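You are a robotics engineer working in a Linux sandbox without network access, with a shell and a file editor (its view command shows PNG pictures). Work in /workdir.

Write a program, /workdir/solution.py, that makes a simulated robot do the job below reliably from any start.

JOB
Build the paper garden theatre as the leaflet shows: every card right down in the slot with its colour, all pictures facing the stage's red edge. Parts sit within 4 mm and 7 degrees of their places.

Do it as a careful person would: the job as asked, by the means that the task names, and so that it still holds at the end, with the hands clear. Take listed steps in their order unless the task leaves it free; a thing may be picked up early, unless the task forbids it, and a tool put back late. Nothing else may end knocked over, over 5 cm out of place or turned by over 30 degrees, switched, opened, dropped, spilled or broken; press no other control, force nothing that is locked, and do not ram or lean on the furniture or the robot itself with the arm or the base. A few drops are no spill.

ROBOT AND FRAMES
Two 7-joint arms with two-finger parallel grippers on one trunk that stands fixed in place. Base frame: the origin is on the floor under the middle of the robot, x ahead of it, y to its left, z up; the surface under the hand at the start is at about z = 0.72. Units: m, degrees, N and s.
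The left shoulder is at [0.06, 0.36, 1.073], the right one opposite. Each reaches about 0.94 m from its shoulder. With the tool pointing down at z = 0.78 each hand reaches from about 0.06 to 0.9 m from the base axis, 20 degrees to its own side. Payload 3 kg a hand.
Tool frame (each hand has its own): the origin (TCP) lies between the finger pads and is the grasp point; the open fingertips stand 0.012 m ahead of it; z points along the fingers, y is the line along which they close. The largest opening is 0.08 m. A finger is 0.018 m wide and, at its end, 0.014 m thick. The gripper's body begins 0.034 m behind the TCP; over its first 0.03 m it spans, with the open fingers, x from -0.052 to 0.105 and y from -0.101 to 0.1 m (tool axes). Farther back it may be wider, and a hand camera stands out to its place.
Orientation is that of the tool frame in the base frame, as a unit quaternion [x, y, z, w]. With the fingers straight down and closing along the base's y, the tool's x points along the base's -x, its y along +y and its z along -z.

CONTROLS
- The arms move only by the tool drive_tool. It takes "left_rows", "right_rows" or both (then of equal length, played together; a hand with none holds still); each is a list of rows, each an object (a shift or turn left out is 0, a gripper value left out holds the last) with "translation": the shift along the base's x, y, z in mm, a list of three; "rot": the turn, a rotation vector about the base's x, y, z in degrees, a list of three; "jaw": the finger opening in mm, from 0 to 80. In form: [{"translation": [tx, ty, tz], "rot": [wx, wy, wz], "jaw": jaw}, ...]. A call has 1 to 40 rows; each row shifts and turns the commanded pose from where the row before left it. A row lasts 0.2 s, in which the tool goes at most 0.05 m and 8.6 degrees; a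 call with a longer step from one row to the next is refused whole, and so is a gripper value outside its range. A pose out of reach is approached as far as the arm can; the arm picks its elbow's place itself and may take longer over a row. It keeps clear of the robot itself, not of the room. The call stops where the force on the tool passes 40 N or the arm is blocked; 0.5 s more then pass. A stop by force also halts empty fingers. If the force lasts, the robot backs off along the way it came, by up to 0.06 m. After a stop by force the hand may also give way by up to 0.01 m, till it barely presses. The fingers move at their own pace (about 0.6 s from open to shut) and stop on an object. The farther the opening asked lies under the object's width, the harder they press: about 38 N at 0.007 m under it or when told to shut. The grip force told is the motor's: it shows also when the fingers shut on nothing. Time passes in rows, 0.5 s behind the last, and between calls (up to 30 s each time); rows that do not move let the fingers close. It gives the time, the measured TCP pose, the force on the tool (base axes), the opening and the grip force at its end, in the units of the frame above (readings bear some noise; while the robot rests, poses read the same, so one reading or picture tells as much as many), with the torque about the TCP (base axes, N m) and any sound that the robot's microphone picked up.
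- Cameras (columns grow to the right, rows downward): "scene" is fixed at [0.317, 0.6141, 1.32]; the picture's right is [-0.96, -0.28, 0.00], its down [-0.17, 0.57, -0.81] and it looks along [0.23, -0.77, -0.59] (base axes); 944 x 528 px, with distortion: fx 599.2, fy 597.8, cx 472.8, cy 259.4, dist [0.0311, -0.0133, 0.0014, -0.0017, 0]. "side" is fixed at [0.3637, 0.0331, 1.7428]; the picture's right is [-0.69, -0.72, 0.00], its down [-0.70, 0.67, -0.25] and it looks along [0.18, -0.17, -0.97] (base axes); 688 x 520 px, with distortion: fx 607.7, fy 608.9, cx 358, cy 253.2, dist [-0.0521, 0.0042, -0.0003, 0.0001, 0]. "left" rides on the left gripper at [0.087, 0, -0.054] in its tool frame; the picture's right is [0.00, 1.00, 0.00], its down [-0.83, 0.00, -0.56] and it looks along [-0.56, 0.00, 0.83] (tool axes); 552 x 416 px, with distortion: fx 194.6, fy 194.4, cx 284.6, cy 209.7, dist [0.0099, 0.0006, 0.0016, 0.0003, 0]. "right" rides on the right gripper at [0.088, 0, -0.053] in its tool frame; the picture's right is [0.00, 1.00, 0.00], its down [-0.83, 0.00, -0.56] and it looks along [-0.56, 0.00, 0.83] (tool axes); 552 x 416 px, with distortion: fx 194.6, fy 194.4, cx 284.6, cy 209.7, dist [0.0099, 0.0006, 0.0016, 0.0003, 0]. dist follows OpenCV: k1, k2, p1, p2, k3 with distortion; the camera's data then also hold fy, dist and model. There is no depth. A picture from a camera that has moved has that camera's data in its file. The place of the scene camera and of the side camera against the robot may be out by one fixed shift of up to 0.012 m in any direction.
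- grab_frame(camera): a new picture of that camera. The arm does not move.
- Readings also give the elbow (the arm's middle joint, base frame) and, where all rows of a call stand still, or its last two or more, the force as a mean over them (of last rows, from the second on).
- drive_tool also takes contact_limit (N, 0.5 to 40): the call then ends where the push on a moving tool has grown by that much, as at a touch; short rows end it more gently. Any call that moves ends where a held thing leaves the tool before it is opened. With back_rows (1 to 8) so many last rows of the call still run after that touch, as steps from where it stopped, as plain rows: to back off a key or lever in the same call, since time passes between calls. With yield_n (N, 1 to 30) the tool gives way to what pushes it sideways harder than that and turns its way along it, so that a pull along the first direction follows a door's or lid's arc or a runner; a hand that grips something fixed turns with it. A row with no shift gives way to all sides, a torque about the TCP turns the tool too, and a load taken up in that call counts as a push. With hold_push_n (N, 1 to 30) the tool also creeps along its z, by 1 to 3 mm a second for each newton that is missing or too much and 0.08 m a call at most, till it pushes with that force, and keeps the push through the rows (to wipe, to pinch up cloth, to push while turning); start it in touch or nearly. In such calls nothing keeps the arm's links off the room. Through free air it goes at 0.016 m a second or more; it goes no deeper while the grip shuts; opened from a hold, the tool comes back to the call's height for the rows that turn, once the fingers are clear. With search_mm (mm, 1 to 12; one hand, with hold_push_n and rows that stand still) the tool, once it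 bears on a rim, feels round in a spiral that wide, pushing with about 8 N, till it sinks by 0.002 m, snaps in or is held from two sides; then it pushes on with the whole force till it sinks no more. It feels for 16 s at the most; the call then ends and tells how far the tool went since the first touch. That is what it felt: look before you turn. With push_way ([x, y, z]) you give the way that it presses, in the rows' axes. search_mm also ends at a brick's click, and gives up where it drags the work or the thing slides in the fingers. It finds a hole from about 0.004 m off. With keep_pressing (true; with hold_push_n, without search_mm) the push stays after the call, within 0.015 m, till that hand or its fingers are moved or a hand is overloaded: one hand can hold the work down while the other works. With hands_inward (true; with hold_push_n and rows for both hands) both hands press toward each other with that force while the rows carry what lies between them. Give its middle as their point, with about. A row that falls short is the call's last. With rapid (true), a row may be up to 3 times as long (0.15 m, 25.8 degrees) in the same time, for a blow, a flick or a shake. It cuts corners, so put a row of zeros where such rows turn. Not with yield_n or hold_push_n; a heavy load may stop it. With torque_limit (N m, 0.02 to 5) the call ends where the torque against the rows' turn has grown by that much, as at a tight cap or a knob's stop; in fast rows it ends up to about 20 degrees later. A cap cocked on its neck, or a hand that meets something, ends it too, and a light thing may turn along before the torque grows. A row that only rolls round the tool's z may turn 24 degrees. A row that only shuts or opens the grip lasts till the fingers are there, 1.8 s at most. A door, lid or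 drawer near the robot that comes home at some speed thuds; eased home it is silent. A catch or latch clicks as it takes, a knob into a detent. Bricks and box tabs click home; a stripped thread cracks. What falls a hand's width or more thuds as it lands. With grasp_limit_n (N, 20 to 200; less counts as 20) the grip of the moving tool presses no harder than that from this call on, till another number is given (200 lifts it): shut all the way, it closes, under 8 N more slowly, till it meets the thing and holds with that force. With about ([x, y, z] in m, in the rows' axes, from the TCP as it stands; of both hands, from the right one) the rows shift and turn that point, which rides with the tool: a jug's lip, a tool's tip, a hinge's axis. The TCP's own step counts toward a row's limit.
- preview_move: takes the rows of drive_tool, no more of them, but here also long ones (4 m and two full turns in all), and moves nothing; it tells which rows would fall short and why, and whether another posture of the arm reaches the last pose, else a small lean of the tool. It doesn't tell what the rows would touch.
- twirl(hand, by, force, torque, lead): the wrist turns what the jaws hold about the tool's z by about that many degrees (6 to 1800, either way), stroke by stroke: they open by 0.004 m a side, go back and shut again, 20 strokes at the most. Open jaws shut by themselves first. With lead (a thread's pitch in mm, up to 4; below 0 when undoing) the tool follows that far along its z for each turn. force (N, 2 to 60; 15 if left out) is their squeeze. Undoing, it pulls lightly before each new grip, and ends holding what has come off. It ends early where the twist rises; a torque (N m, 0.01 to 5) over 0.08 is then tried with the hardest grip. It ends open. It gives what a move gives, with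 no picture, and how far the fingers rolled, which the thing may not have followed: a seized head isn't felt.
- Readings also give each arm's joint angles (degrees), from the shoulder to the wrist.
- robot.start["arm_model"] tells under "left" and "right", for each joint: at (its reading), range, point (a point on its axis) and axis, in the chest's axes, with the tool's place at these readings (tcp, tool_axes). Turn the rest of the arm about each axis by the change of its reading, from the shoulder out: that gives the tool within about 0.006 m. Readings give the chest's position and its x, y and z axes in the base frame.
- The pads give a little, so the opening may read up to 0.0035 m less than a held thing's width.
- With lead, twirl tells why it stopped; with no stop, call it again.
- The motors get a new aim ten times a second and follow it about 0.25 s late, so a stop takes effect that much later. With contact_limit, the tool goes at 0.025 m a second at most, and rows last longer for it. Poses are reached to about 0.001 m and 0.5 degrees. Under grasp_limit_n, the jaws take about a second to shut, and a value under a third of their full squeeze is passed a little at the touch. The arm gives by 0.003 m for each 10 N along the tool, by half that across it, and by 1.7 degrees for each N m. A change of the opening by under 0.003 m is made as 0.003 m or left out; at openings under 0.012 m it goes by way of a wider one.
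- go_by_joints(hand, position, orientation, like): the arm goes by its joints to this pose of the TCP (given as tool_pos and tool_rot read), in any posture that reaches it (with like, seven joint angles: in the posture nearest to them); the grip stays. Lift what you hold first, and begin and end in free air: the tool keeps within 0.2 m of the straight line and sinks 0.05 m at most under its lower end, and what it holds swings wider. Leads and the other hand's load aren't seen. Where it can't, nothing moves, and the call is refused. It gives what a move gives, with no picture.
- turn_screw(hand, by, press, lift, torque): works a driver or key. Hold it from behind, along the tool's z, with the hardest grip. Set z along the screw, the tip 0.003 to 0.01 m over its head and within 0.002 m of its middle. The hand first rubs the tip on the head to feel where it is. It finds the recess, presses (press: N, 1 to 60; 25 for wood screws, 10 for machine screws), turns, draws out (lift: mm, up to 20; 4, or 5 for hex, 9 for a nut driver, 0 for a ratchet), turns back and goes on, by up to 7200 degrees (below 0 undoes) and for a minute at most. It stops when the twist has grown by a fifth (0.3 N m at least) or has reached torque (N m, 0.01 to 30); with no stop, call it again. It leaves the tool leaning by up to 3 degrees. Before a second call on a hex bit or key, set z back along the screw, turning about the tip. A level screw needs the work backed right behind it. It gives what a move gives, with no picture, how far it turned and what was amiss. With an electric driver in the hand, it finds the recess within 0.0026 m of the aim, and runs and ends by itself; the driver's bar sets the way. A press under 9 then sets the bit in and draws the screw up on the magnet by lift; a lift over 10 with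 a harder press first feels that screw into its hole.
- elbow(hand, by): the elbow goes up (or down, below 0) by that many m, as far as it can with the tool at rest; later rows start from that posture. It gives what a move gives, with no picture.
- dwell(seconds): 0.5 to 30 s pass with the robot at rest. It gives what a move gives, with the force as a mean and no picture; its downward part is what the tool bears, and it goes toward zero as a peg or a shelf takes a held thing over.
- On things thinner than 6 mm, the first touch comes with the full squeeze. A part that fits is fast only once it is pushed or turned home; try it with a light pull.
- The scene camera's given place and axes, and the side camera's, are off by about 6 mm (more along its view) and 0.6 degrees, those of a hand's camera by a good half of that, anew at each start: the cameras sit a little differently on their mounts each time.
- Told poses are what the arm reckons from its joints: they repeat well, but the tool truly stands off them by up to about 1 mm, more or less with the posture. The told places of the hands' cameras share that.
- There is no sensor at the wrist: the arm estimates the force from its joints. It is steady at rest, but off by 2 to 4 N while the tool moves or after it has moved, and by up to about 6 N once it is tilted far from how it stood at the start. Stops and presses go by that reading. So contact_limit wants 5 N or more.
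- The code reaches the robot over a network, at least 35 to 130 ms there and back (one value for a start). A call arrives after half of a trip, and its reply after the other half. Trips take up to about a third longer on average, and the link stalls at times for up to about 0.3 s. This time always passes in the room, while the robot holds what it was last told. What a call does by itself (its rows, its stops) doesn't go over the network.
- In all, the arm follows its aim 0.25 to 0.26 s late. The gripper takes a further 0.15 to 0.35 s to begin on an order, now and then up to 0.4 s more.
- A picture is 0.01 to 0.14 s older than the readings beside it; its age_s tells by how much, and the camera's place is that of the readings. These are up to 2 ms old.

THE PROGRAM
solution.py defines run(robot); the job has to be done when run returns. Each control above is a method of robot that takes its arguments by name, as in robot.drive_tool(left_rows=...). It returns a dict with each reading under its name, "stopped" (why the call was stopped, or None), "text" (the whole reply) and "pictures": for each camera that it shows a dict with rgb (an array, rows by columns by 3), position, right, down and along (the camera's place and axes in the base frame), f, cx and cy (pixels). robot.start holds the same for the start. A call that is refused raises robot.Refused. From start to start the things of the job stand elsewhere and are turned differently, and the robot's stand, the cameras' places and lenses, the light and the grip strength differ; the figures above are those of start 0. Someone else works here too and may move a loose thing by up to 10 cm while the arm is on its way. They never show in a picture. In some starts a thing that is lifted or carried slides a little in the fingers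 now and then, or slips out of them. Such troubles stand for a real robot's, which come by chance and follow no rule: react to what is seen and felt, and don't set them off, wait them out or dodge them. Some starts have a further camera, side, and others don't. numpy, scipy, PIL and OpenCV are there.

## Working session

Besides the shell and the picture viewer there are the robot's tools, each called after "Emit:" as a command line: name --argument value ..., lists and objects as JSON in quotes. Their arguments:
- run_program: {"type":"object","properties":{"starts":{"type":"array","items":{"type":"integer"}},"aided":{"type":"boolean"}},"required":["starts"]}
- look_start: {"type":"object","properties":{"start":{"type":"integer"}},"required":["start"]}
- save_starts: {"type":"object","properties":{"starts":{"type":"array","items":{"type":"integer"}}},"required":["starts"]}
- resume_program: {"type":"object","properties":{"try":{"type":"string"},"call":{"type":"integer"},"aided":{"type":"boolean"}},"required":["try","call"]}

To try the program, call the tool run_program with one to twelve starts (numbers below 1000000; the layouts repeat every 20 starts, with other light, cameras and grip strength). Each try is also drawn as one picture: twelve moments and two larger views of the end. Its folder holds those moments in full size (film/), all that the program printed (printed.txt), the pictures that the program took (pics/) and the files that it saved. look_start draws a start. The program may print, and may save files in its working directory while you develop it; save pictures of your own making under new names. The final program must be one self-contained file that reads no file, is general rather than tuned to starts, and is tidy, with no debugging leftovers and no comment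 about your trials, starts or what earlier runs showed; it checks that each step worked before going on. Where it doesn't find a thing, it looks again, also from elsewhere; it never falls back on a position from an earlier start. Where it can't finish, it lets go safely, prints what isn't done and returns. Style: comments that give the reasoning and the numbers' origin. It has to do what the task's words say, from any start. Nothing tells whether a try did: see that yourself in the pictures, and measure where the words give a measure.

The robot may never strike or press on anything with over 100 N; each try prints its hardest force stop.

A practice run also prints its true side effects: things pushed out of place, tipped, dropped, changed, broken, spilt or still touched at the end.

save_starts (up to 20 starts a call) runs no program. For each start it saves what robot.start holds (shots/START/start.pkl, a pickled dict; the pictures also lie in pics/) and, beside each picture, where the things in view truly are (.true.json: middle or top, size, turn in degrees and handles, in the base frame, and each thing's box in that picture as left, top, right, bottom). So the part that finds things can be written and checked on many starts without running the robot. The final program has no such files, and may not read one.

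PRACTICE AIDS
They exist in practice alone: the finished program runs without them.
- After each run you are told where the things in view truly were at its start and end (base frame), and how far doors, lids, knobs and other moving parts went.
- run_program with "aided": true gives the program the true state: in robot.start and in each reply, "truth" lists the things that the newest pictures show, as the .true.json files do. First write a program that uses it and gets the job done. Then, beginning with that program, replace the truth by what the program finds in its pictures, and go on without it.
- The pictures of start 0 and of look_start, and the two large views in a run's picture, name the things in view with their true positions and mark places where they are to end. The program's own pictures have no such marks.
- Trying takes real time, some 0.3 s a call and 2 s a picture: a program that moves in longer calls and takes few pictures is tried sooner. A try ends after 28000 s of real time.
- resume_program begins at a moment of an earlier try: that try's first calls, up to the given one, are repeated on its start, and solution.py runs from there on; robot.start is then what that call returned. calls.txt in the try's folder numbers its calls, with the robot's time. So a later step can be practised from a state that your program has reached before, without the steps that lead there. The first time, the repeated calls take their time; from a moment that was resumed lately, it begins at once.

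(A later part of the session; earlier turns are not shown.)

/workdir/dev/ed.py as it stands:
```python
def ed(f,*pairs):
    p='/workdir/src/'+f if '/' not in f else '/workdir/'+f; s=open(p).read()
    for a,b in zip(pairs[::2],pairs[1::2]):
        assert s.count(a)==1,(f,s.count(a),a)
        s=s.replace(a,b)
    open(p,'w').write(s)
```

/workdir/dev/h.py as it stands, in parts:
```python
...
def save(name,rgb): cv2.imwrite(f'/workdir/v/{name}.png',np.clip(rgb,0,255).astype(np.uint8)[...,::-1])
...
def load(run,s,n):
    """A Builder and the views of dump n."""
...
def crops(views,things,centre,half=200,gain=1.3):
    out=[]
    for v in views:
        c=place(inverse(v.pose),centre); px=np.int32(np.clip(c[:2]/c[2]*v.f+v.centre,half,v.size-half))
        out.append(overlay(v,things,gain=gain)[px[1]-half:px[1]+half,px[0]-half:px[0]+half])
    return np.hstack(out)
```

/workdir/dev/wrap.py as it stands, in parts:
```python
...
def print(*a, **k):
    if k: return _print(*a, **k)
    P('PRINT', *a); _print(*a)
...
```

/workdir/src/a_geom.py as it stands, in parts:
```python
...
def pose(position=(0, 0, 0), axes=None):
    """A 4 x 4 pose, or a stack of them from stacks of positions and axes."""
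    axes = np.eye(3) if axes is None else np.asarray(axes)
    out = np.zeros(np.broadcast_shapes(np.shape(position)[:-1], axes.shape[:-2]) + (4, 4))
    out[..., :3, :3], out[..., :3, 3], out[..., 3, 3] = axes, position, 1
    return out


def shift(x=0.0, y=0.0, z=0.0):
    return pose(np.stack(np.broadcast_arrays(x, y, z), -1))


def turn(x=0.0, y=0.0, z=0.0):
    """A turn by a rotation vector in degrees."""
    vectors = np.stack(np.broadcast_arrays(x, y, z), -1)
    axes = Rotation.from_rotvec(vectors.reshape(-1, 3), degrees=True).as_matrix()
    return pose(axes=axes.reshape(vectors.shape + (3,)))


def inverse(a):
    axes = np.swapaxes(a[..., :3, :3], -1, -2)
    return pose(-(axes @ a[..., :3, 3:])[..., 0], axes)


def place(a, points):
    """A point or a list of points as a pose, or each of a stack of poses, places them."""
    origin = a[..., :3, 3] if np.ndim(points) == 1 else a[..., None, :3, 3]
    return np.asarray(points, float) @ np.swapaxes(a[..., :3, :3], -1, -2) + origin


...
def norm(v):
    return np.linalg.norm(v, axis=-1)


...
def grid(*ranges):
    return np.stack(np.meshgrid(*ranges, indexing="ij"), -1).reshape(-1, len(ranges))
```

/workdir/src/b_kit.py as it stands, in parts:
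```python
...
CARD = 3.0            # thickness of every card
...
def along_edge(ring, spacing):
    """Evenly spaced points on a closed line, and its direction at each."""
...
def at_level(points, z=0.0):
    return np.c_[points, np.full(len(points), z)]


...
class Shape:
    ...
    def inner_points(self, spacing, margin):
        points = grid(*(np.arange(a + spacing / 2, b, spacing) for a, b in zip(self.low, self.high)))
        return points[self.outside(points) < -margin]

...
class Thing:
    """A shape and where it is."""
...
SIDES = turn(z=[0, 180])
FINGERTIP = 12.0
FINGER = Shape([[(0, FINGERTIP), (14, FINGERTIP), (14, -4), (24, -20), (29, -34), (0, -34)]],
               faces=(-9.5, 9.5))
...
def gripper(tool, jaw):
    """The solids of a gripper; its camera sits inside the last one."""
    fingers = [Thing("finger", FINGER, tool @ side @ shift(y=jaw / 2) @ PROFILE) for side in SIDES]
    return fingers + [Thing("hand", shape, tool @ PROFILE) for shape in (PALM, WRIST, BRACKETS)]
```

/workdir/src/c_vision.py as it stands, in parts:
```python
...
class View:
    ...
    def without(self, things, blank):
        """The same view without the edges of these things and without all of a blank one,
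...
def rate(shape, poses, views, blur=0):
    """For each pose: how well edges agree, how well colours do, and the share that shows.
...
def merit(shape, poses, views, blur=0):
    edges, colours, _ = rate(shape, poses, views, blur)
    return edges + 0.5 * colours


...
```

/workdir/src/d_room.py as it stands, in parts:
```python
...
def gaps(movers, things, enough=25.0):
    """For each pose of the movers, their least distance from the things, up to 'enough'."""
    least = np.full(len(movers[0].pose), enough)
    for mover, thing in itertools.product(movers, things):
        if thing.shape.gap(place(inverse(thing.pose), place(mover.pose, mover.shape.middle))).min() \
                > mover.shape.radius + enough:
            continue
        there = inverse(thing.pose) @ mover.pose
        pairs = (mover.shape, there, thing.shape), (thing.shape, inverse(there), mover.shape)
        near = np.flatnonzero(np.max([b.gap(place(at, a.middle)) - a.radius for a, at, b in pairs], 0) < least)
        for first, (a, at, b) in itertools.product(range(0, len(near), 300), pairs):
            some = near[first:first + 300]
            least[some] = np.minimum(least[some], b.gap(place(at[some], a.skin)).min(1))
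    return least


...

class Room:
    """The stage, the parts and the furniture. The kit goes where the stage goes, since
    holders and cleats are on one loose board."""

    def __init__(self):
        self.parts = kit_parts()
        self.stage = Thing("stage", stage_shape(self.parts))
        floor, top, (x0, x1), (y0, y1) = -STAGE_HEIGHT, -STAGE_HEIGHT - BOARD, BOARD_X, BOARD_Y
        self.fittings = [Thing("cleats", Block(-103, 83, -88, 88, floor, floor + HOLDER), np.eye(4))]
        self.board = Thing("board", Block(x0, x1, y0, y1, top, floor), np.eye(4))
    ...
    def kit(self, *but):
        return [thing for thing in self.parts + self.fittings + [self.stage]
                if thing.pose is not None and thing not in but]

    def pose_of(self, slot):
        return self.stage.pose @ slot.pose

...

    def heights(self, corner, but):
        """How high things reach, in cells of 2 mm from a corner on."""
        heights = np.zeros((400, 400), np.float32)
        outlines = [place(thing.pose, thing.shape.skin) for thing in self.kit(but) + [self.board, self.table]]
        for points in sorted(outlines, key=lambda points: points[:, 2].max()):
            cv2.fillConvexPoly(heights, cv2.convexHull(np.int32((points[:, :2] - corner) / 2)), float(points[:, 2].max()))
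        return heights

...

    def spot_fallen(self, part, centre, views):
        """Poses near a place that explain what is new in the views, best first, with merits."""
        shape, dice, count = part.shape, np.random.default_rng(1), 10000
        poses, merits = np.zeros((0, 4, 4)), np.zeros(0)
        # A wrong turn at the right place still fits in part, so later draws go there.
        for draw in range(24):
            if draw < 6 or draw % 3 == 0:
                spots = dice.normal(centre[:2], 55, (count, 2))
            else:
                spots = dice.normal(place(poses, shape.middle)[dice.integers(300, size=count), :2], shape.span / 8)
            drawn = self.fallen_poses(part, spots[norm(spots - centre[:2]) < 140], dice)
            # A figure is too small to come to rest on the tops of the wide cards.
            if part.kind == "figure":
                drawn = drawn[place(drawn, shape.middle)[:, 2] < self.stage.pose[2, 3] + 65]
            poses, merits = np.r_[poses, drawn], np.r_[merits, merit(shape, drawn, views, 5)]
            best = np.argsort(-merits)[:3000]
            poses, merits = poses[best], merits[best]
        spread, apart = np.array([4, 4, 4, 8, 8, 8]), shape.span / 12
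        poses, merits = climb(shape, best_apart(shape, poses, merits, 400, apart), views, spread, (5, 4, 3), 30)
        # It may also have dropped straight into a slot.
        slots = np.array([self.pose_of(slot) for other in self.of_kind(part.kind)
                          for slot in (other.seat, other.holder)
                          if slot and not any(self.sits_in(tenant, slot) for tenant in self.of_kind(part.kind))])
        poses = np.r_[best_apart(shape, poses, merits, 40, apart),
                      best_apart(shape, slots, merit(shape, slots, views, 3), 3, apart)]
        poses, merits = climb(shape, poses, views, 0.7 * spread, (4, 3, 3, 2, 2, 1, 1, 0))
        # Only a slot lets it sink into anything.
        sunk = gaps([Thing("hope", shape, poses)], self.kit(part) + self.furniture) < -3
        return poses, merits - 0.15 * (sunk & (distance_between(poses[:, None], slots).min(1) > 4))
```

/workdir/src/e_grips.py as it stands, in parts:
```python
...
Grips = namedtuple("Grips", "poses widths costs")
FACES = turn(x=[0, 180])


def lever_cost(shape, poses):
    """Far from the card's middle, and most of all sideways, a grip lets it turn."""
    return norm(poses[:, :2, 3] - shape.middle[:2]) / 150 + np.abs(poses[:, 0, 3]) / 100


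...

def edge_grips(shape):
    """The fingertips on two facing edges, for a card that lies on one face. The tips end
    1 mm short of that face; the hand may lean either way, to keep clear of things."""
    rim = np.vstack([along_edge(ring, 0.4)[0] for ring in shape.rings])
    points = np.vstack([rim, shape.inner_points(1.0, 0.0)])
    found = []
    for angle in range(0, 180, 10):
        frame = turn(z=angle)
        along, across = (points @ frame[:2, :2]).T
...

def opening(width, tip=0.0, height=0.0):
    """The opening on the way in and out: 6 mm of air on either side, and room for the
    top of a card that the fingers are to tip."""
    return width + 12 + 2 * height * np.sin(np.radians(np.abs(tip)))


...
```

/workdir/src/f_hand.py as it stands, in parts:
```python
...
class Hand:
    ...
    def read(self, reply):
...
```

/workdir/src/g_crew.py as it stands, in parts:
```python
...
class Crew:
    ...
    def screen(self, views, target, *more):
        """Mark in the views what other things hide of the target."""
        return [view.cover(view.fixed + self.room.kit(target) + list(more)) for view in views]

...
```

```bash
cd /workdir && awk -F'[][ ]' '$2>=1223 && $2<=1275' runs/024_start125/log.txt | grep -v -E "elbow" | cut -c1-250; cat > dev/t22.py <<'E'
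exec(open('/workdir/dev/h.py').read())
rows=[]
B,views,p,D=load(24,125,138); w=D['out']
print(p.name, 'normal',w[:3,2],'up',w[:3,1],'middle',place(w,p.shape.middle))
rows.append(crops(views[-3:]*2,[Thing('',p.shape,w)],place(w,p.shape.middle),110,1.2))
B,views,p,D=load(24,125,44)
print(D['centre'],len(views))
rows.append(crops((views*2)[:6],[],place(w,p.shape.middle),110,1.2))
vs=[v.without(B.room.kit(p),B.room.leaflet) for v in B.screen(views,p)]
print([merit(p.shape,w[None],vs,b) for b in (5,4,3,1,0)],rate(p.shape,w[None],vs),[merit(p.shape,w[None],views,b) for b in (5,3,0)])
save('a',np.vstack(rows))
E
python3 dev/t22.py; cat dev/t18.py; cat dev/hunt.py | head -40
```

```text
[1223 2336s 2332r]   spot 129 tulip [0.62, 0.41, 0.35, 0.35, 0.35] err [ 0.3 -0.1 -0. ] true yaw -99.0 tilt 22 z [0.726, 0.785]
[1227 2362s 2346r]   measure 130 tulip [-0.1  0.3 -0.2  0.3 -1.1 -0.1] e0.41 c0.48 v0.99 [0.53, 0.17, 0.57, 0.5, 0.65, 0.19, 0.73, 0.47] err [ 0.4 -0.   0.3] true yaw -99.0 tilt 22 z [0.726, 0.785]
[1231 2368s 2352r]   measure 131 tulip NONE e0.23 c0.46 v0.42 [0.43, 0.29, 0.39, 0.01, 0.39, 0.16, 0.25, 0.27] err [ 31.5 135.  -17.1] true yaw -99.0 tilt 22 z [0.726, 0.785]
[1235 2374s 2357r]   measure 132 tulip NONE e0.12 c0.36 v0.98 [0.36, 0.16, 0.33, 0.32, 0.36, -0.08, 0.33, -0.09] err [ 23.4 163.1   0.7] true yaw -99.0 tilt 22 z [0.726, 0.785]
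[1239 2380s 2363r]   measure 133 tulip NONE e0.12 c0.36 v0.99 [0.37, 0.2, 0.3, 0.3, 0.35, 0.01, 0.31, -0.09] err [ 23.6 140.7   0.7] true yaw -99.0 tilt 22 z [0.726, 0.785]
[1239 2380s 2365r] route tulip right(-3,58) z[ 0. -1.  0.] w3 t-0 T0 134 blockers [] 2cpu
[1243 2389s 2371r]   measure 135 tulip [-0.3 -0.4  0.1 -0.5 -3.4 -0.1] e0.69 c0.51 v1.00 [0.96, 0.86] err [ 0.5  0.2 -0.2] true yaw -99.0 tilt 22 z [0.726, 0.785]
[1243 2389s 2374r] route tulip right(-3,58) z[ 0.2 -1.   0. ] w3 t-0 T0 136 blockers [] 2cpu
[1246 2396s 2378r]   measure 137 tulip [-0.   0.  -0.1  0.3  0.8 -0.1] e0.70 c0.51 v1.00 [0.96, 0.87, 0.17] err [ 0.5  0.2 -0.1] true yaw -99.0 tilt 22 z [0.726, 0.785]
[1253 2414s 2398r] PRINT the grip on the tulip is 6.3 mm wide, not 3.0; looking again
[1257 2418s 2403r]   register 138 True [660.58, -119.43, 743.89, 0.09, 0.0, 0.05] [0.5, 0.4, 0.7, 0.0, -0.0, -0.1] e0.76
[1257 2418s 2406r] route tulip right(-6,58) z[-0.2 -1.   0. ] w3 t-0 T0 139 blockers [] 3cpu
[1261 2428s 2412r]   measure 140 tulip [ 0.4 -1.5  1.6 -2.6 -0.3 -2.9] e0.72 c0.50 v1.00 [0.98, 0.89] err [ 0.6 -0.1 -0.8] true yaw -101.0 tilt 24 z [0.726, 0.783]
[1261 2428s 2415r] route tulip right(-3,61) z[-0.2 -1.   0. ] w3 t-0 T0 141 blockers [] 2cpu
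[1263 2434s 2418r]   measure 142 tulip [ 0.1  0.2  0.3  0.3  0.1 -0.1] e0.70 c0.49 v1.00 [0.98, 0.86, 0.12] err [ 0.3 -0.1 -0.5] true yaw -101.0 tilt 24 z [0.726, 0.783]
[1270 2452s 2438r] PRINT the grip on the tulip is 5.9 mm wide, not 3.0; looking again
[1275 2459s 2444r]   register 143 True [660.3, -119.56, 744.21, 0.09, -0.0, 0.06] [-0.3, -0.1, 0.3, 0.0, -0.0, 0.0] e0.78
[1275 2459s 2444r] GIVEUP tulip
[1275 2459s 2446r] route daisy right(0,55) z[ 0. -1.  0.] w3 t0 T0 144 blockers [] 1cpu
exec(open('dev/h.py').read())
cases=pickle.load(open('dev/cases.pkl','rb'))
for k,((run,s,n),w) in enumerate(cases.items()):
    if k%2!=int(sys.argv[1]): continue
    B,views,part,D=load(run,s,n); part.pose=None; views=[v.without(B.room.kit(part),B.room.leaflet) for v in B.screen(views[:4],part)]; t=time.time()
    c=place(w,part.shape.middle)+(25,-20,0)
    h,m=B.room.spot_fallen(part,c,views); sh=part.shape; o=np.argsort(-m); h,m=h[o],m[o]
    d=norm(place(h,sh.skin[::5])-place(w,sh.skin[::5])).max(1); d2=norm(place(h@turn(y=180),sh.skin[::5])-place(w,sh.skin[::5])).max(1)
    far=norm(place(h,sh.middle)-place(w,sh.middle))>sh.span/3
    print(run,s,n,part.name,f'top {m[0]:.2f} off {d[0]:.0f} flip {d2[0]:.0f} rank',np.argmax(d<5) if (d<5).any() else None,f'true {merit(sh,w[None],views)[0]:.2f} far {m[far].max() if far.any() else 0:.2f} t{time.time()-t:.0f}',flush=True)
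def ground_heights(room, part, corner):
    heights = np.zeros((400, 400), np.float32)
    outlines = [place(thing.pose, thing.shape.skin) for thing in room.kit(part) + room.furniture[:2]]
    for points in sorted(outlines, key=lambda points: points[:, 2].max()):
        cv2.fillConvexPoly(heights, cv2.convexHull(np.int32((points[:, :2] - corner) / 2)), float(points[:, 2].max()))
    return heights

def fallen_poses(room, part, spots, yaw, dice, heights, corner):
    shape, count = part.shape, len(spots)
    rim = at_level(np.vstack([along_edge(shape.rings[-1], shape.span / 8)[0], shape.spots[::3]]))
    kind = dice.choice(5, count, p=(0.25, 0.15, 0.2, 0.1, 0.3))
    slope = np.choose(kind, (0, dice.uniform(3, 30, count), dice.uniform(30, 90, count), 90, 90))
    yaws = np.where(kind == 4, dice.normal(yaw, 6, count), dice.uniform(0, 360, count))
    poses = (shift(*spots.T) @ turn(z=yaws) @ turn(x=slope) @ turn(z=dice.uniform(0, 360, count))
             @ turn(y=[0, 180])[dice.integers(2, size=count)] @ pose(-shape.middle))
    points = place(poses, rim)
    cells = np.int32((points[..., :2] - corner) / 2).clip(0, 399)
    poses[:, 2, 3] += (heights[cells[..., 1], cells[..., 0]] - points[..., 2]).max(1) + CARD / 2
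    return poses

def spot(B, part, centre, views, rounds=int(os.environ.get('R',16)), count=10000):
    room, shape, dice = B.room, part.shape, np.random.default_rng(1)
    fresh = [view.without(room.kit(part)) for view in views]
    corner = centre[:2] - 400; heights = ground_heights(room, part, corner)
    poses, merits = np.zeros((0, 4, 4)), np.zeros(0)
    blur = int(os.environ.get('BL',5))
    for i in range(rounds):
        if i < rounds // 3 or i % 3 == 0:
            spots = centre[:2] + dice.normal(0, 55, (count, 2))
        else:
            spots = place(poses[dice.integers(300, size=count)], shape.middle)[:, :2] + dice.normal(0, shape.span / 8, (count, 2))
        new = fallen_poses(room, part, spots[norm(spots - centre[:2]) < 130], 90, dice, heights, corner)
        poses, merits = np.r_[poses, new], np.r_[merits, merit(shape, new, fresh, blur)]
        best = np.argsort(-merits)[:3000]; poses, merits = poses[best], merits[best]
    poses = best_apart(shape, poses, merits, 400, shape.span / 12)
    spread = np.array([4, 4, 4, 8, 8, 8])
    poses, merits = climb(shape, poses, fresh, spread, (5, 4, 3), 30)
    slots = np.array([room.seat_of(part)] + [thing.pose for thing in room.fittings[1:]])
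    slots = best_apart(shape, slots, merit(shape, slots, fresh, 3), 3, 1)
    poses = np.r_[best_apart(shape, poses, merits, 40, shape.span / 12), slots]Traceback (most recent call last):
  File "/workdir/dev/t22.py", line 3, in <module>
    B,views,p,D=load(24,125,138); w=D['out']
                                    ~^^^^^^^
KeyError: 'out'
```

View /workdir/v/a.png

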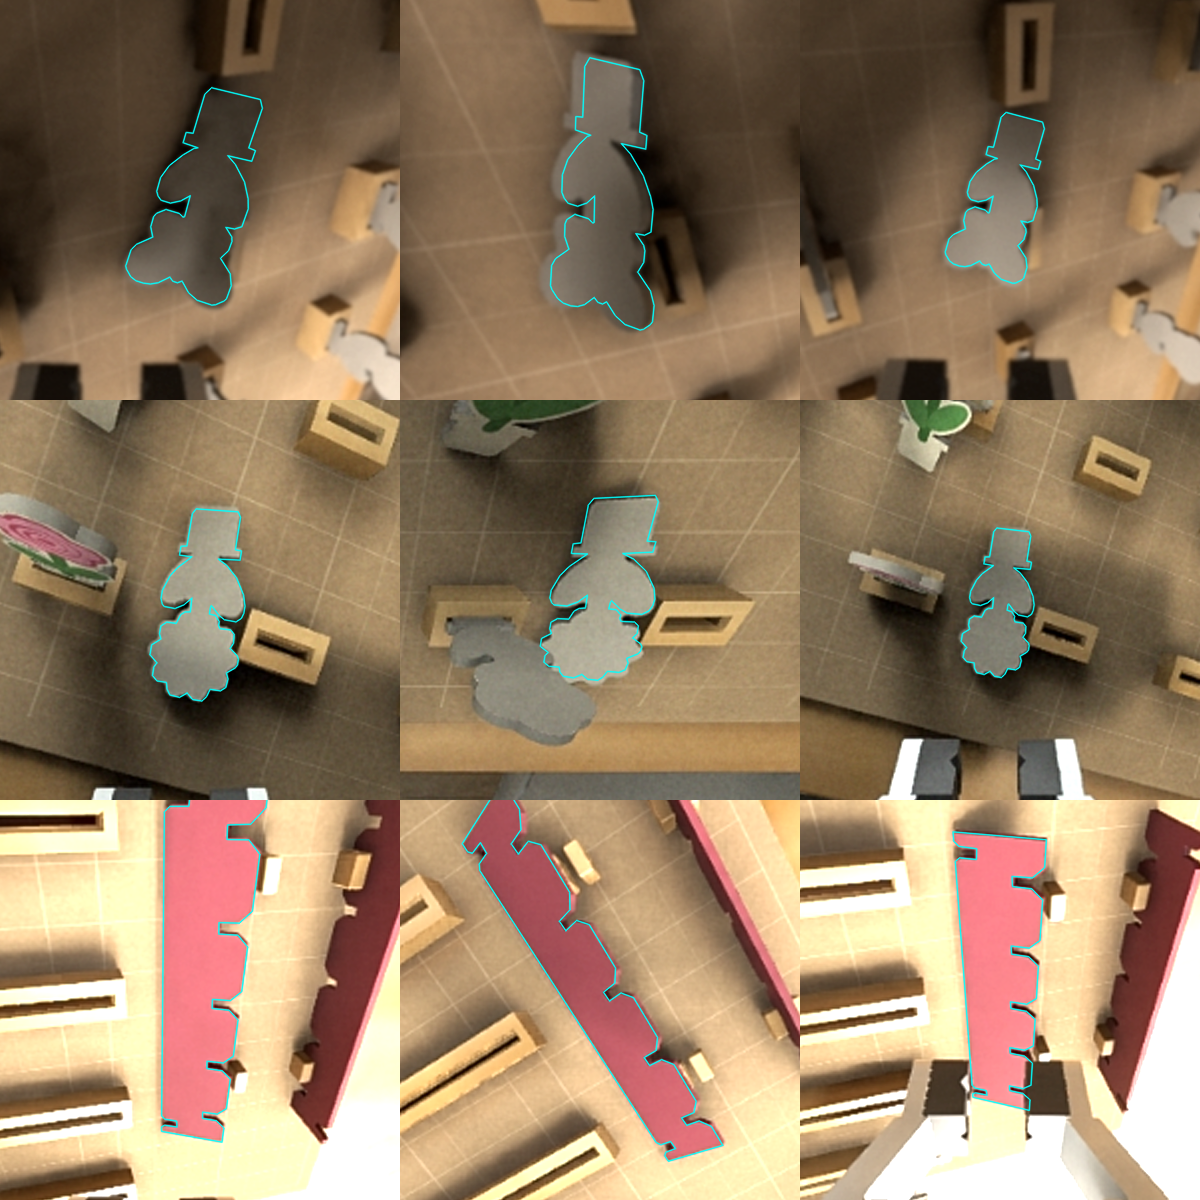

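```bash
cd /workdir && sed -i 's/load(24,125,138)/load(24,125,137)/' dev/t22.py && python3 dev/t22.py
```

```text
tulip normal [-0.91  0.18  0.37] up [ 0.37 -0.02  0.93] middle [ 582.51 -250.76  754.85]
[ 617.09 -194.25  831.39] 6
[array([0.74], dtype=float32), array([0.72], dtype=float32), array([0.7], dtype=float32), array([0.69], dtype=float32), array([0.68], dtype=float32)] (array([0.44], dtype=float32), array([0.49], dtype=float32), array([0.95], dtype=float32)) [array([1.03], dtype=float32), array([0.98], dtype=float32), array([0.93], dtype=float32)]
```

View /workdir/v/a.png

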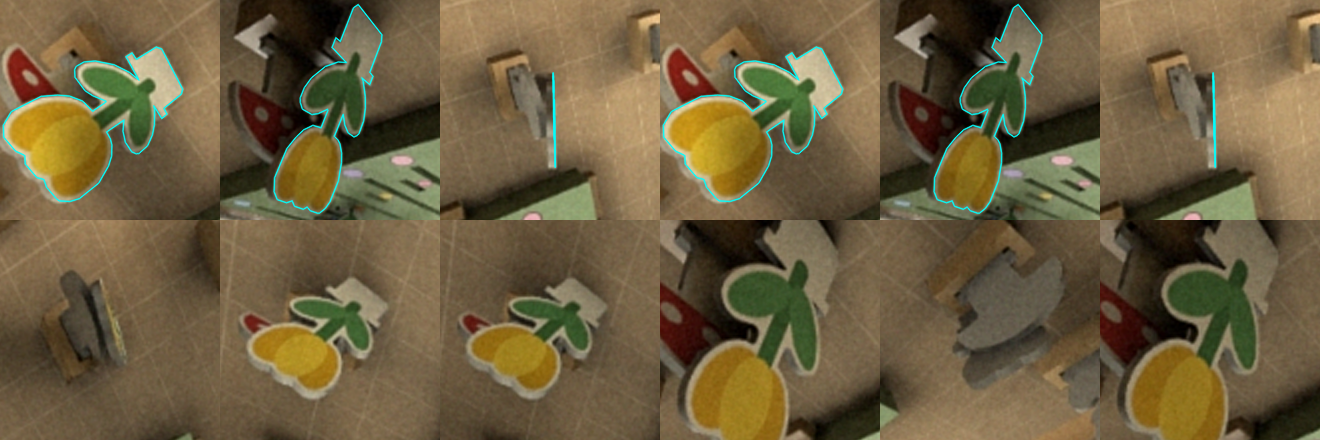

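```bash
cd /workdir && awk -F'[][ ]' '$2>=824 && $2<=894' runs/024_start120/log.txt | grep -v -E "elbow|TRAVEL" | cut -c1-250 | head -16; cat > dev/t22.py <<'E'
exec(open('/workdir/dev/h.py').read())
rows=[]
for n in (116,118):
    B,views,p,D=load(24,120,n); w=D['out']
    print(p.name, 'normal',w[:3,2],'up',w[:3,1],'middle',place(w,p.shape.middle))
    rows.append(crops(views[-3:],[Thing('',p.shape,w)],place(w,p.shape.middle),200,1.2))
save('a',np.vstack(rows))
E
python3 dev/t22.py; cat dev/t20.py
```

```text
[824 1442s 1699r] PRINT the purple arch slipped out of the right hand; looking again
[832 1453s 1710r]   register 111 True [609.88, -120.36, 743.59, -0.05, 0.06, -0.06] [-0.0, 0.1, -0.1, 0.0, 0.0, 0.1] e0.68
[852 1488s 1730r] UNWIND right True [ 23.  -29.1 -30.8 144.5 -17.7  57.2  14.1]
[855 1493s 1753r]   spot 112 purple arch [0.82, 0.68, 0.68, 0.68, 0.67] err [-0.6  0.2  1.6] true yaw -93.0 tilt 71 z [0.726, 0.765]
[859 1516s 1765r]   measure 113 purple arch [ 0.6  0.4 -1.8  0.  -0.5  0.5] e0.57 c0.61 v0.88 [0.62, 0.65, 0.62, 0.5, 0.5, 0.45, 0.76, 0.71] err [0.3 0.1 0. ] true yaw -93.0 tilt 71 z [0.726, 0.765]
[859 1516s 1771r] route purple arch left(62,57) z[ 0. -0. -1.] w20 t-0 > right(0,109) z[ 0. -1.  0.] w3 t0 T0 114 blockers [] 6cpu
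[866 1536s 1783r]   measure 115 purple arch [ 0.7 -0.2 -0.2  0.1 -0.3  0.2] e0.85 c0.60 v0.96 [1.09, 1.08] err [ 0.1 -0.4 -0.1] true yaw -93.0 tilt 71 z [0.726, 0.765]
[870 1541s 1786r]   measure 116 purple arch [ 0.1 -0.2 -0.3  0.1  0.  -0. ] e0.85 c0.60 v0.89 [1.09, 1.08, 1.01] err [ 0.  -0.5 -0.3] true yaw -93.0 tilt 71 z [0.726, 0.765]
[877 1556s 1803r]   lift [ 1.1 -1.6 -1. ] [-0.5 -1.4 -0.8]
[877 1556s 1803r]   took purple arch jaw 19.8 [-0.4  0.   3.1 -0.   0.1 -0. ] [55.6, 34.4, -17.8, 127.3, -19.3, 5.1, 58.2] err [-1.9 -0.  -0.2] true yaw -94.0 tilt 71 z [0.75, 0.791]
[885 1570s 1832r]   measure 117 purple arch [ -6.8  -3.7   8.3  -1.  -13.9 -12.6] e0.27 c0.53 v0.68 [0.02, 0.54] err [-3.6 27.6 30.9] true yaw -170.0 tilt 112 z [0.819, 0.926]
[889 1576s 1840r]   measure 118 purple arch [-1.5  0.4 -0.1 -0.1  0.  -1. ] e0.27 c0.52 v0.63 [0.02, 0.54, 0.0] err [-3.2 28.6 30.9] true yaw -170.0 tilt 112 z [0.819, 0.926]
[891 1583s 1849r] STOP right stopped in row 17 (right hand): the force on the tool changed by as much as was asked (hand on  None [484.  -61.  953.2] [-1.5, 0.1, 2.2] 0.015
[894 1587s 1854r] PRINT the fingers met something on their way to the purple arch; looking again
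[894 1587s 1863r] route purple arch left(33,99) z[-0.1 -0.3 -0.9] w20 t0 > right(0,7) z[0. 1. 0.] w3 t0 > left(0,109) z[ 0. -1.  0.] w3 t0 T0 125 blockers [] 3cpu
[894 1587s 1864r] PRINT the left hand has no free way; looking again
purple arch normal [-0.32  0.02  0.95] up [ 0.95 -0.04  0.32] middle [524.03  63.53 745.68]
purple arch normal [0.25 0.61 0.75] up [-0.31 -0.69  0.66] middle [505.82  -9.37 902.93]
exec(open('dev/h.py').read())
cases=pickle.load(open('dev/cases.pkl','rb'))
def desc(r): return '>'.join(f"{h.hand.name[0]}({h.grip[0,3]:.0f},{h.grip[1,3]:.0f},w{h.width:.0f})"+(f't{h.tip:.0f}' if h.tip else '') for h in r.holds)+(f'T{r.tip:.0f}' if r.tip else '')+str([b.name for b in r.blockers])
for k,((run,s,n),w) in enumerate(cases.items()):
    if k%2!=int(sys.argv[1]): continue
    B,views,part,D=load(run,s,n); part.pose=w; t=time.time(); B.tasks=[(part,part.seat)]
    own=inverse(B.room.stage.pose)@w
    try:
        r=B.route(part,part.seat); o=desc(r)+' z'+str((w@r.holds[0].grip)[:3,2])
        if r.blockers:
            p,sl=B.clearing(r); o+=f' clear {p.name} to {sl.pose[:3,3]}'
    except Trouble as e: o='NONE '+str(e)[:30]
    print(run,s,n,part.name,place(own,part.shape.middle).round(),'n',own[:3,2],o,f't{time.time()-t:.0f}',flush=True)
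```

View /workdir/v/a.png

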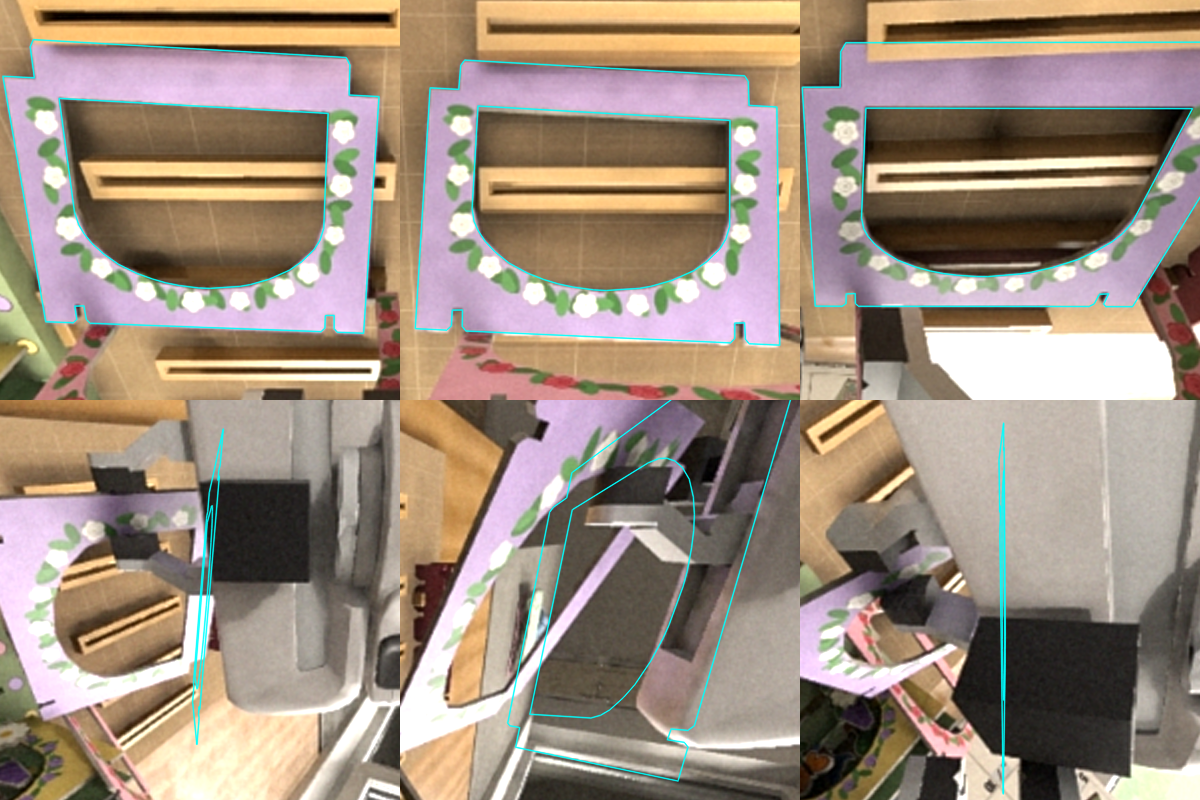

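```bash
cd /workdir && cat > dev/t23.py <<'E'
import re,glob,numpy as np,collections
S=collections.defaultdict(list)
for f in glob.glob('/workdir/runs/0[12]*/log.txt'):
    if int(f.split('/')[3][:3])<17: continue
    for l in open(f):
        m=re.search(r'measure (\d+) ([a-z ]+?) (NONE|\[.*?\]) e(\S+) c(\S+) v(\S+) \[(.*?)\](?: err \[(.*?)\].*tilt (\d+))?',l)
        if not m: continue
        name=m[2]; kind='wide' if 'arch' in name or 'backd' in name else 'comb' if 'comb' in name else 'sign' if name=='sign' else 'fig'
        e,c=float(m[4]),float(m[5]); n=len(m[7].split(','))
        if kind in('comb','sign') : good=m[3]!='NONE'
        elif m[8] is None: continue
        else:
            err=max(abs(float(x)) for x in m[8].split()); good=err<3
            if 3<=err<8: continue
        S[kind,good,n>3].append((e,c,f.split('/')[3],m[1],name))
for k in sorted(S):
    a=sorted(S[k],key=lambda r:r[0]+.5*r[1]); e=np.array([r[0] for r in a]); m=np.array([r[0]+.5*r[1] for r in a])
    print(k,len(a),'e',np.percentile(e,[0,1,5,50,95,100]).round(2),'merit',np.percentile(m,[0,1,5,50,95,100]).round(2))
    print('    ',[(r[0],r[1],r[2][1:3]+'_'+r[2][9:],r[3],r[4][:5]) for r in (a[:7] if k[1] else a[-5:])])
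E
python3 dev/t23.py
```

```text
('comb', True, False) 133 e [0.42 0.48 0.52 0.75 0.81 0.83] merit [0.73 0.8  0.84 1.1  1.17 1.2 ]
     [(0.42, 0.62, '17_14', '106', 'left '), (0.48, 0.64, '17_14', '100', 'right'), (0.48, 0.65, '17_14', '104', 'right'), (0.49, 0.65, '17_14', '98', 'right'), (0.5, 0.64, '17_14', '102', 'right'), (0.52, 0.64, '17_14', '99', 'right'), (0.52, 0.64, '17_14', '101', 'right')]
('comb', True, True) 6 e [0.61 0.61 0.62 0.72 0.8  0.82] merit [0.98 0.99 1.   1.09 1.18 1.19]
     [(0.61, 0.75, '24_129', '159', 'left '), (0.65, 0.75, '24_129', '140', 'right'), (0.68, 0.71, '24_131', '248', 'left '), (0.76, 0.76, '17_9', '94', 'right'), (0.76, 0.78, '17_3', '88', 'left '), (0.82, 0.75, '17_1', '83', 'right')]
('fig', False, False) 29 e [-0.01 -0.01  0.    0.21  0.62  0.7 ] merit [-0.2  -0.2  -0.17  0.41  0.86  0.9 ]
     [(0.5, 0.32, '17_2', '12', 'bird'), (0.54, 0.43, '17_14', '42', 'toads'), (0.59, 0.51, '17_14', '50', 'rose'), (0.64, 0.46, '17_14', '43', 'toads'), (0.7, 0.41, '17_3', '57', 'gate')]
('fig', False, True) 231 e [0.04 0.04 0.05 0.17 0.46 0.78] merit [-0.2  -0.1  -0.04  0.3   0.61  0.98]
     [(0.62, 0.17, '24_131', '191', 'gate'), (0.54, 0.41, '17_3', '56', 'gate'), (0.68, 0.28, '17_14', '30', 'daisy'), (0.72, 0.41, '17_2', '41', 'water'), (0.78, 0.39, '17_1', '52', 'gate')]
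('fig', True, False) 815 e [0.35 0.43 0.49 0.61 0.71 0.76] merit [0.54 0.64 0.71 0.88 1.   1.08]
     [(0.42, 0.25, '23_107', '40', 'daisy'), (0.43, 0.26, '23_107', '41', 'daisy'), (0.35, 0.49, '17_8', '30', 'tulip'), (0.53, 0.16, '24_125', '213', 'tulip'), (0.6, 0.03, '19_100', '46', 'daisy'), (0.37, 0.49, '24_129', '50', 'daisy'), (0.53, 0.18, '24_125', '211', 'tulip')]
('fig', True, True) 33 e [0.14 0.16 0.24 0.5  0.67 0.81] merit [0.26 0.33 0.51 0.76 0.97 1.08]
     [(0.14, 0.25, '24_131', '120', 'toads'), (0.26, 0.43, '24_131', '121', 'toads'), (0.4, 0.27, '24_125', '197', 'tulip'), (0.38, 0.31, '24_129', '42', 'daisy'), (0.43, 0.23, '24_125', '202', 'tulip'), (0.43, 0.23, '24_125', '203', 'tulip'), (0.2, 0.72, '19_100', '110', 'daisy')]
('sign', False, False) 2 e [0.1  0.1  0.11 0.19 0.27 0.28] merit [0.07 0.07 0.09 0.23 0.38 0.4 ]
     [(0.1, -0.06, '17_14', '117', 'sign'), (0.28, 0.23, '17_1', '93', 'sign')]
('sign', True, False) 81 e [0.38 0.4  0.42 0.6  0.76 0.79] merit [0.48 0.5  0.55 0.85 1.01 1.06]
     [(0.4, 0.16, '17_1', '92', 'sign'), (0.5, 0.01, '17_14', '115', 'sign'), (0.44, 0.19, '17_1', '90', 'sign'), (0.38, 0.31, '24_129', '206', 'sign'), (0.4, 0.29, '24_129', '204', 'sign'), (0.41, 0.31, '24_129', '201', 'sign'), (0.42, 0.3, '24_129', '199', 'sign')]
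('sign', True, True) 5 e [0.33 0.33 0.34 0.4  0.56 0.56] merit [0.53 0.53 0.54 0.62 0.86 0.86]
     [(0.4, 0.26, '17_14', '118', 'sign'), (0.33, 0.5, '24_129', '172', 'sign'), (0.37, 0.51, '24_129', '173', 'sign'), (0.55, 0.6, '24_129', '171', 'sign'), (0.56, 0.61, '24_129', '170', 'sign')]
('wide', False, False) 11 e [0.07 0.07 0.08 0.37 0.55 0.56] merit [0.11 0.11 0.13 0.54 0.74 0.76]
     [(0.39, 0.31, '17_1', '63', 'green'), (0.44, 0.3, '17_1', '64', 'green'), (0.51, 0.25, '17_9', '81', 'pink '), (0.56, 0.3, '17_14', '62', 'backd'), (0.53, 0.47, '17_14', '61', 'backd')]
('wide', False, True) 18 e [0.03 0.04 0.08 0.14 0.47 0.5 ] merit [-0.04 -0.03  0.05  0.24  0.69  0.69]
     [(0.13, 0.37, '24_120', '86', 'backd'), (0.14, 0.35, '24_125', '265', 'green'), (0.39, 0.14, '24_120', '84', 'backd'), (0.47, 0.43, '17_9', '76', 'purpl'), (0.5, 0.38, '17_1', '62', 'green')]
('wide', True, False) 382 e [0.38 0.4  0.55 0.71 0.78 0.85] merit [0.6  0.61 0.71 0.94 1.04 1.15]
     [(0.39, 0.41, '24_125', '288', 'green'), (0.39, 0.42, '24_125', '274', 'green'), (0.4, 0.41, '24_125', '283', 'green'), (0.4, 0.42, '24_125', '278', 'green'), (0.4, 0.42, '24_125', '296', 'green'), (0.41, 0.41, '24_125', '292', 'green'), (0.41, 0.41, '24_125', '293', 'green')]
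('wide', True, True) 20 e [0.18 0.2  0.29 0.42 0.83 0.84] merit [0.24 0.29 0.49 0.68 1.09 1.16]
     [(0.18, 0.13, '24_129', '111', 'green'), (0.37, 0.27, '24_131', '210', 'green'), (0.4, 0.24, '24_120', '80', 'backd'), (0.39, 0.33, '24_129', '94', 'backd'), (0.38, 0.36, '24_131', '231', 'pink '), (0.37, 0.41, '24_120', '97', 'green'), (0.34, 0.47, '24_125', '263', 'green')]
```

```bash
cd /workdir && cp -r src /tmp/src_ctx6 && cat dev/ed.py && cat > /tmp/e.py <<'E'
exec(open('/workdir/dev/ed.py').read())
s=open('/workdir/src/d_room.py').read()
a=s.index('    def heights(self, corner, but):'); b=s.index('    def spot_fallen(')
s=s[:a]+'''    def ground(self):
        """All that a card may lie on, other cards aside."""
        return self.fittings + [self.stage, self.board, self.table]

    def fallen_poses(self, part, spots, dice):
        """A random pose of a fallen part over each spot, let down onto what is there."""
        count, (x, y) = len(spots), (self.pose_of(part.seat) if part.last is None else part.last)[:2, 2]
        facing = np.degrees(np.arctan2(x, -y))
        any_way, between = lambda: dice.uniform(0, 360, count), lambda a, b: dice.uniform(a, b, count)
        # Its yaw, slope and roll: lying, leaning, on an edge, or toppled over its foot. In
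        # the last two cases it most likely still faces as it did.
        kinds = [(any_way(), 180 * dice.integers(2, size=count), any_way()),
                 (any_way(), between(-30, 30) + 180 * dice.integers(2, size=count), any_way()),
                 (any_way(), between(30, 150), any_way()),
                 (dice.normal(facing, 8, count), np.full(count, 90), any_way()),
                 (dice.normal(facing, 15, count), dice.normal(90, 45, count), dice.normal(0, 12, count))]
        yaw, slope, roll = np.array(kinds)[dice.choice(5, count, p=(0.22, 0.15, 0.18, 0.2, 0.25)), :, np.arange(count)].T
        poses = shift(*spots.T) @ turn(z=yaw) @ turn(x=slope) @ turn(z=roll) @ pose(-part.shape.middle)
        points = place(poses, at_level(np.vstack([part.shape.edges["coarse"][0], part.shape.spots[::3]])))
        # It rests on top of other cards, or on the ground and perhaps against them.
        rises = [(Relief(things, spots.mean(0)).under(points) - points[..., 2]).max(1) + CARD / 2
                 for things in (self.kit(part) + self.ground(), self.ground())]
        return shift(z=np.where(dice.random(count) < 0.6, *rises)) @ poses

'''+s[b:]
s=s.replace('''class Room:
''','''class Relief:
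    """How high things reach round a place, in cells of 2 mm."""

    def __init__(self, things, centre):
        self.corner, self.heights = centre[:2] - 400, np.zeros((400, 400), np.float32)
        outlines = [place(thing.pose, thing.shape.skin) for thing in things]
        for points in sorted(outlines, key=lambda points: points[:, 2].max()):
            cv2.fillConvexPoly(self.heights, cv2.convexHull(self.cells(points)), float(points[:, 2].max()))

    def cells(self, points):
        return np.int32((points[..., :2] - self.corner) / 2)

    def under(self, points):
        columns, rows = np.moveaxis(self.cells(points), -1, 0)
        return self.heights[rows, columns]


class Room:
''')
open('/workdir/src/d_room.py','w').write(s)

s=open('/workdir/src/e_grips.py').read()
a=s.index('def edge_grips(shape):'); b=s.index('def opening(')
s=s[:a]+'''def facing_edges(points, spacing):
    """Where level fingers can close on these points of a card's upper face: the yaw, the two
    touches, how far these are beside the fingers' middle, and how long."""
    for yaw in range(0, 180, 10):
        along, across, _ = place(turn(z=-yaw), points).T
        for track in np.arange(along.min() - 4, along.max() + 4, spacing):
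            under = np.flatnonzero(np.abs(along - track) < FINGER.faces[1])
            under = under[np.argsort(across[under])]
            for piece in np.split(under, 1 + np.flatnonzero(np.diff(across[under]) > 3)):
                touches = [piece[np.abs(across[piece] - across[end]) < 0.5] for end in piece[[0, -1]]]
                start, end = max(along[t].min() for t in touches), min(along[t].max() for t in touches)
                middle = (start + end) / 2
                # The two touches must face each other, well inside the fingers' width.
                if end - start > 1 and abs(middle - track) < 5:
                    first, last = (points[t[np.abs(along[t] - middle).argmin()]] for t in touches)
                    yield np.r_[yaw, first, last, middle - track, end - start]


def edge_grips(shape, where, ground):
    """The fingertips on two facing edges of a card that lies or leans. They close level and
    up to 8 mm deep, so that they keep the card if it slips off what it leans on."""
    rim = np.vstack([along_edge(ring, 0.4)[0] for ring in shape.rings])
    points = place(where, at_level(np.vstack([rim, shape.inner_points(1.0, 0.0)]), np.sign(where[2, 2]) * CARD / 2))
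    # A card may be measured a little low, but it can't be in the ground.
    points[:, 2] += max(np.median(ground.under(points) + CARD - points[:, 2]), 0)
    pairs = np.array(list(facing_edges(points, shape.span / 24))).reshape(-1, 9)
    # The hand may lean either way, to keep clear of things.
    index, pitch = grid(np.arange(len(pairs)), np.arange(-60, 61, 20)).T
    yaw, first, last, aside, length = (np.squeeze(a) for a in np.hsplit(pairs[index], [1, 4, 7, 8]))
    widths, rise = norm((last - first)[:, :2]), np.abs(last - first)[:, 2]
    # Under the touches goes the fingers' end or, if they lean, its lowest corner.
    lowest = np.where(pitch == 0, -aside, np.sign(pitch) * FINGER.faces[1])
    tools = (pose((first + last) / 2) @ shift(z=-rise / 2 - 8) @ turn(z=yaw) @ turn(y=180 - pitch)
             @ shift(-lowest, 0, -FINGERTIP))
    soles = np.hstack([place(tools @ side @ shift(y=widths / 2), SOLE) for side in SIDES])
    depth = 8 - np.maximum((ground.under(soles) - soles[..., 2]).max(1), 0)
    poses = inverse(where) @ shift(z=8 - depth) @ tools
    costs = (1.5 * np.maximum(1 - length / 10, 0) + np.abs(aside) / 10 + np.abs(pitch) / 40
             + (widths / 40) ** 2 + rise / 12 + np.maximum(3 - depth, 0) + lever_cost(shape, poses))
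    # Rubber holds an edge that is up to 30 degrees off square; the pads are 16 mm long.
    good = np.flatnonzero((6 < widths) & (widths < 66) & (rise < np.minimum(0.58 * widths, 16)) & (depth > 1.5)
                          & ((pitch == 0) | (np.abs(aside) < 2)))
    poses, widths, costs = (poses[good, None] @ SIDES).reshape(-1, 4, 4), widths[good].repeat(2), costs[good].repeat(2)
    card = [Thing("card", shape, np.eye(4))]
    clear = (gaps(gripper(poses, opening(widths)), card, 3.0) >= 3) & (gaps(gripper(poses, widths + 4)[:2], card) > 0)
    return Grips(poses[clear], widths[clear], costs[clear])


'''+s[b:]
s=s.replace('''FACES = turn(x=[0, 180])
''','''FACES = turn(x=[0, 180])
SOLE = grid([-9, 0, 9], [1, 7, 14, 20], [FINGERTIP])   # what a fingertip passes over as it closes
''')
open('/workdir/src/e_grips.py','w').write(s)
ed('d_room.py','''            if thing.shape.gap''','''            if thing.shape.gap''') if False else None
E
python3 /tmp/e.py; grep -n "def ed" -A8 dev/ed.py
```

```text
def ed(f,*pairs):
    p='/workdir/src/'+f if '/' not in f else '/workdir/'+f; s=open(p).read()
    for a,b in zip(pairs[::2],pairs[1::2]):
        assert s.count(a)==1,(f,s.count(a),a)
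        s=s.replace(a,b)
    open(p,'w').write(s)
1:def ed(f,*pairs):
2-    p='/workdir/src/'+f if '/' not in f else '/workdir/'+f; s=open(p).read()
3-    for a,b in zip(pairs[::2],pairs[1::2]):
4-        assert s.count(a)==1,(f,s.count(a),a)
5-        s=s.replace(a,b)
6-    open(p,'w').write(s)
```

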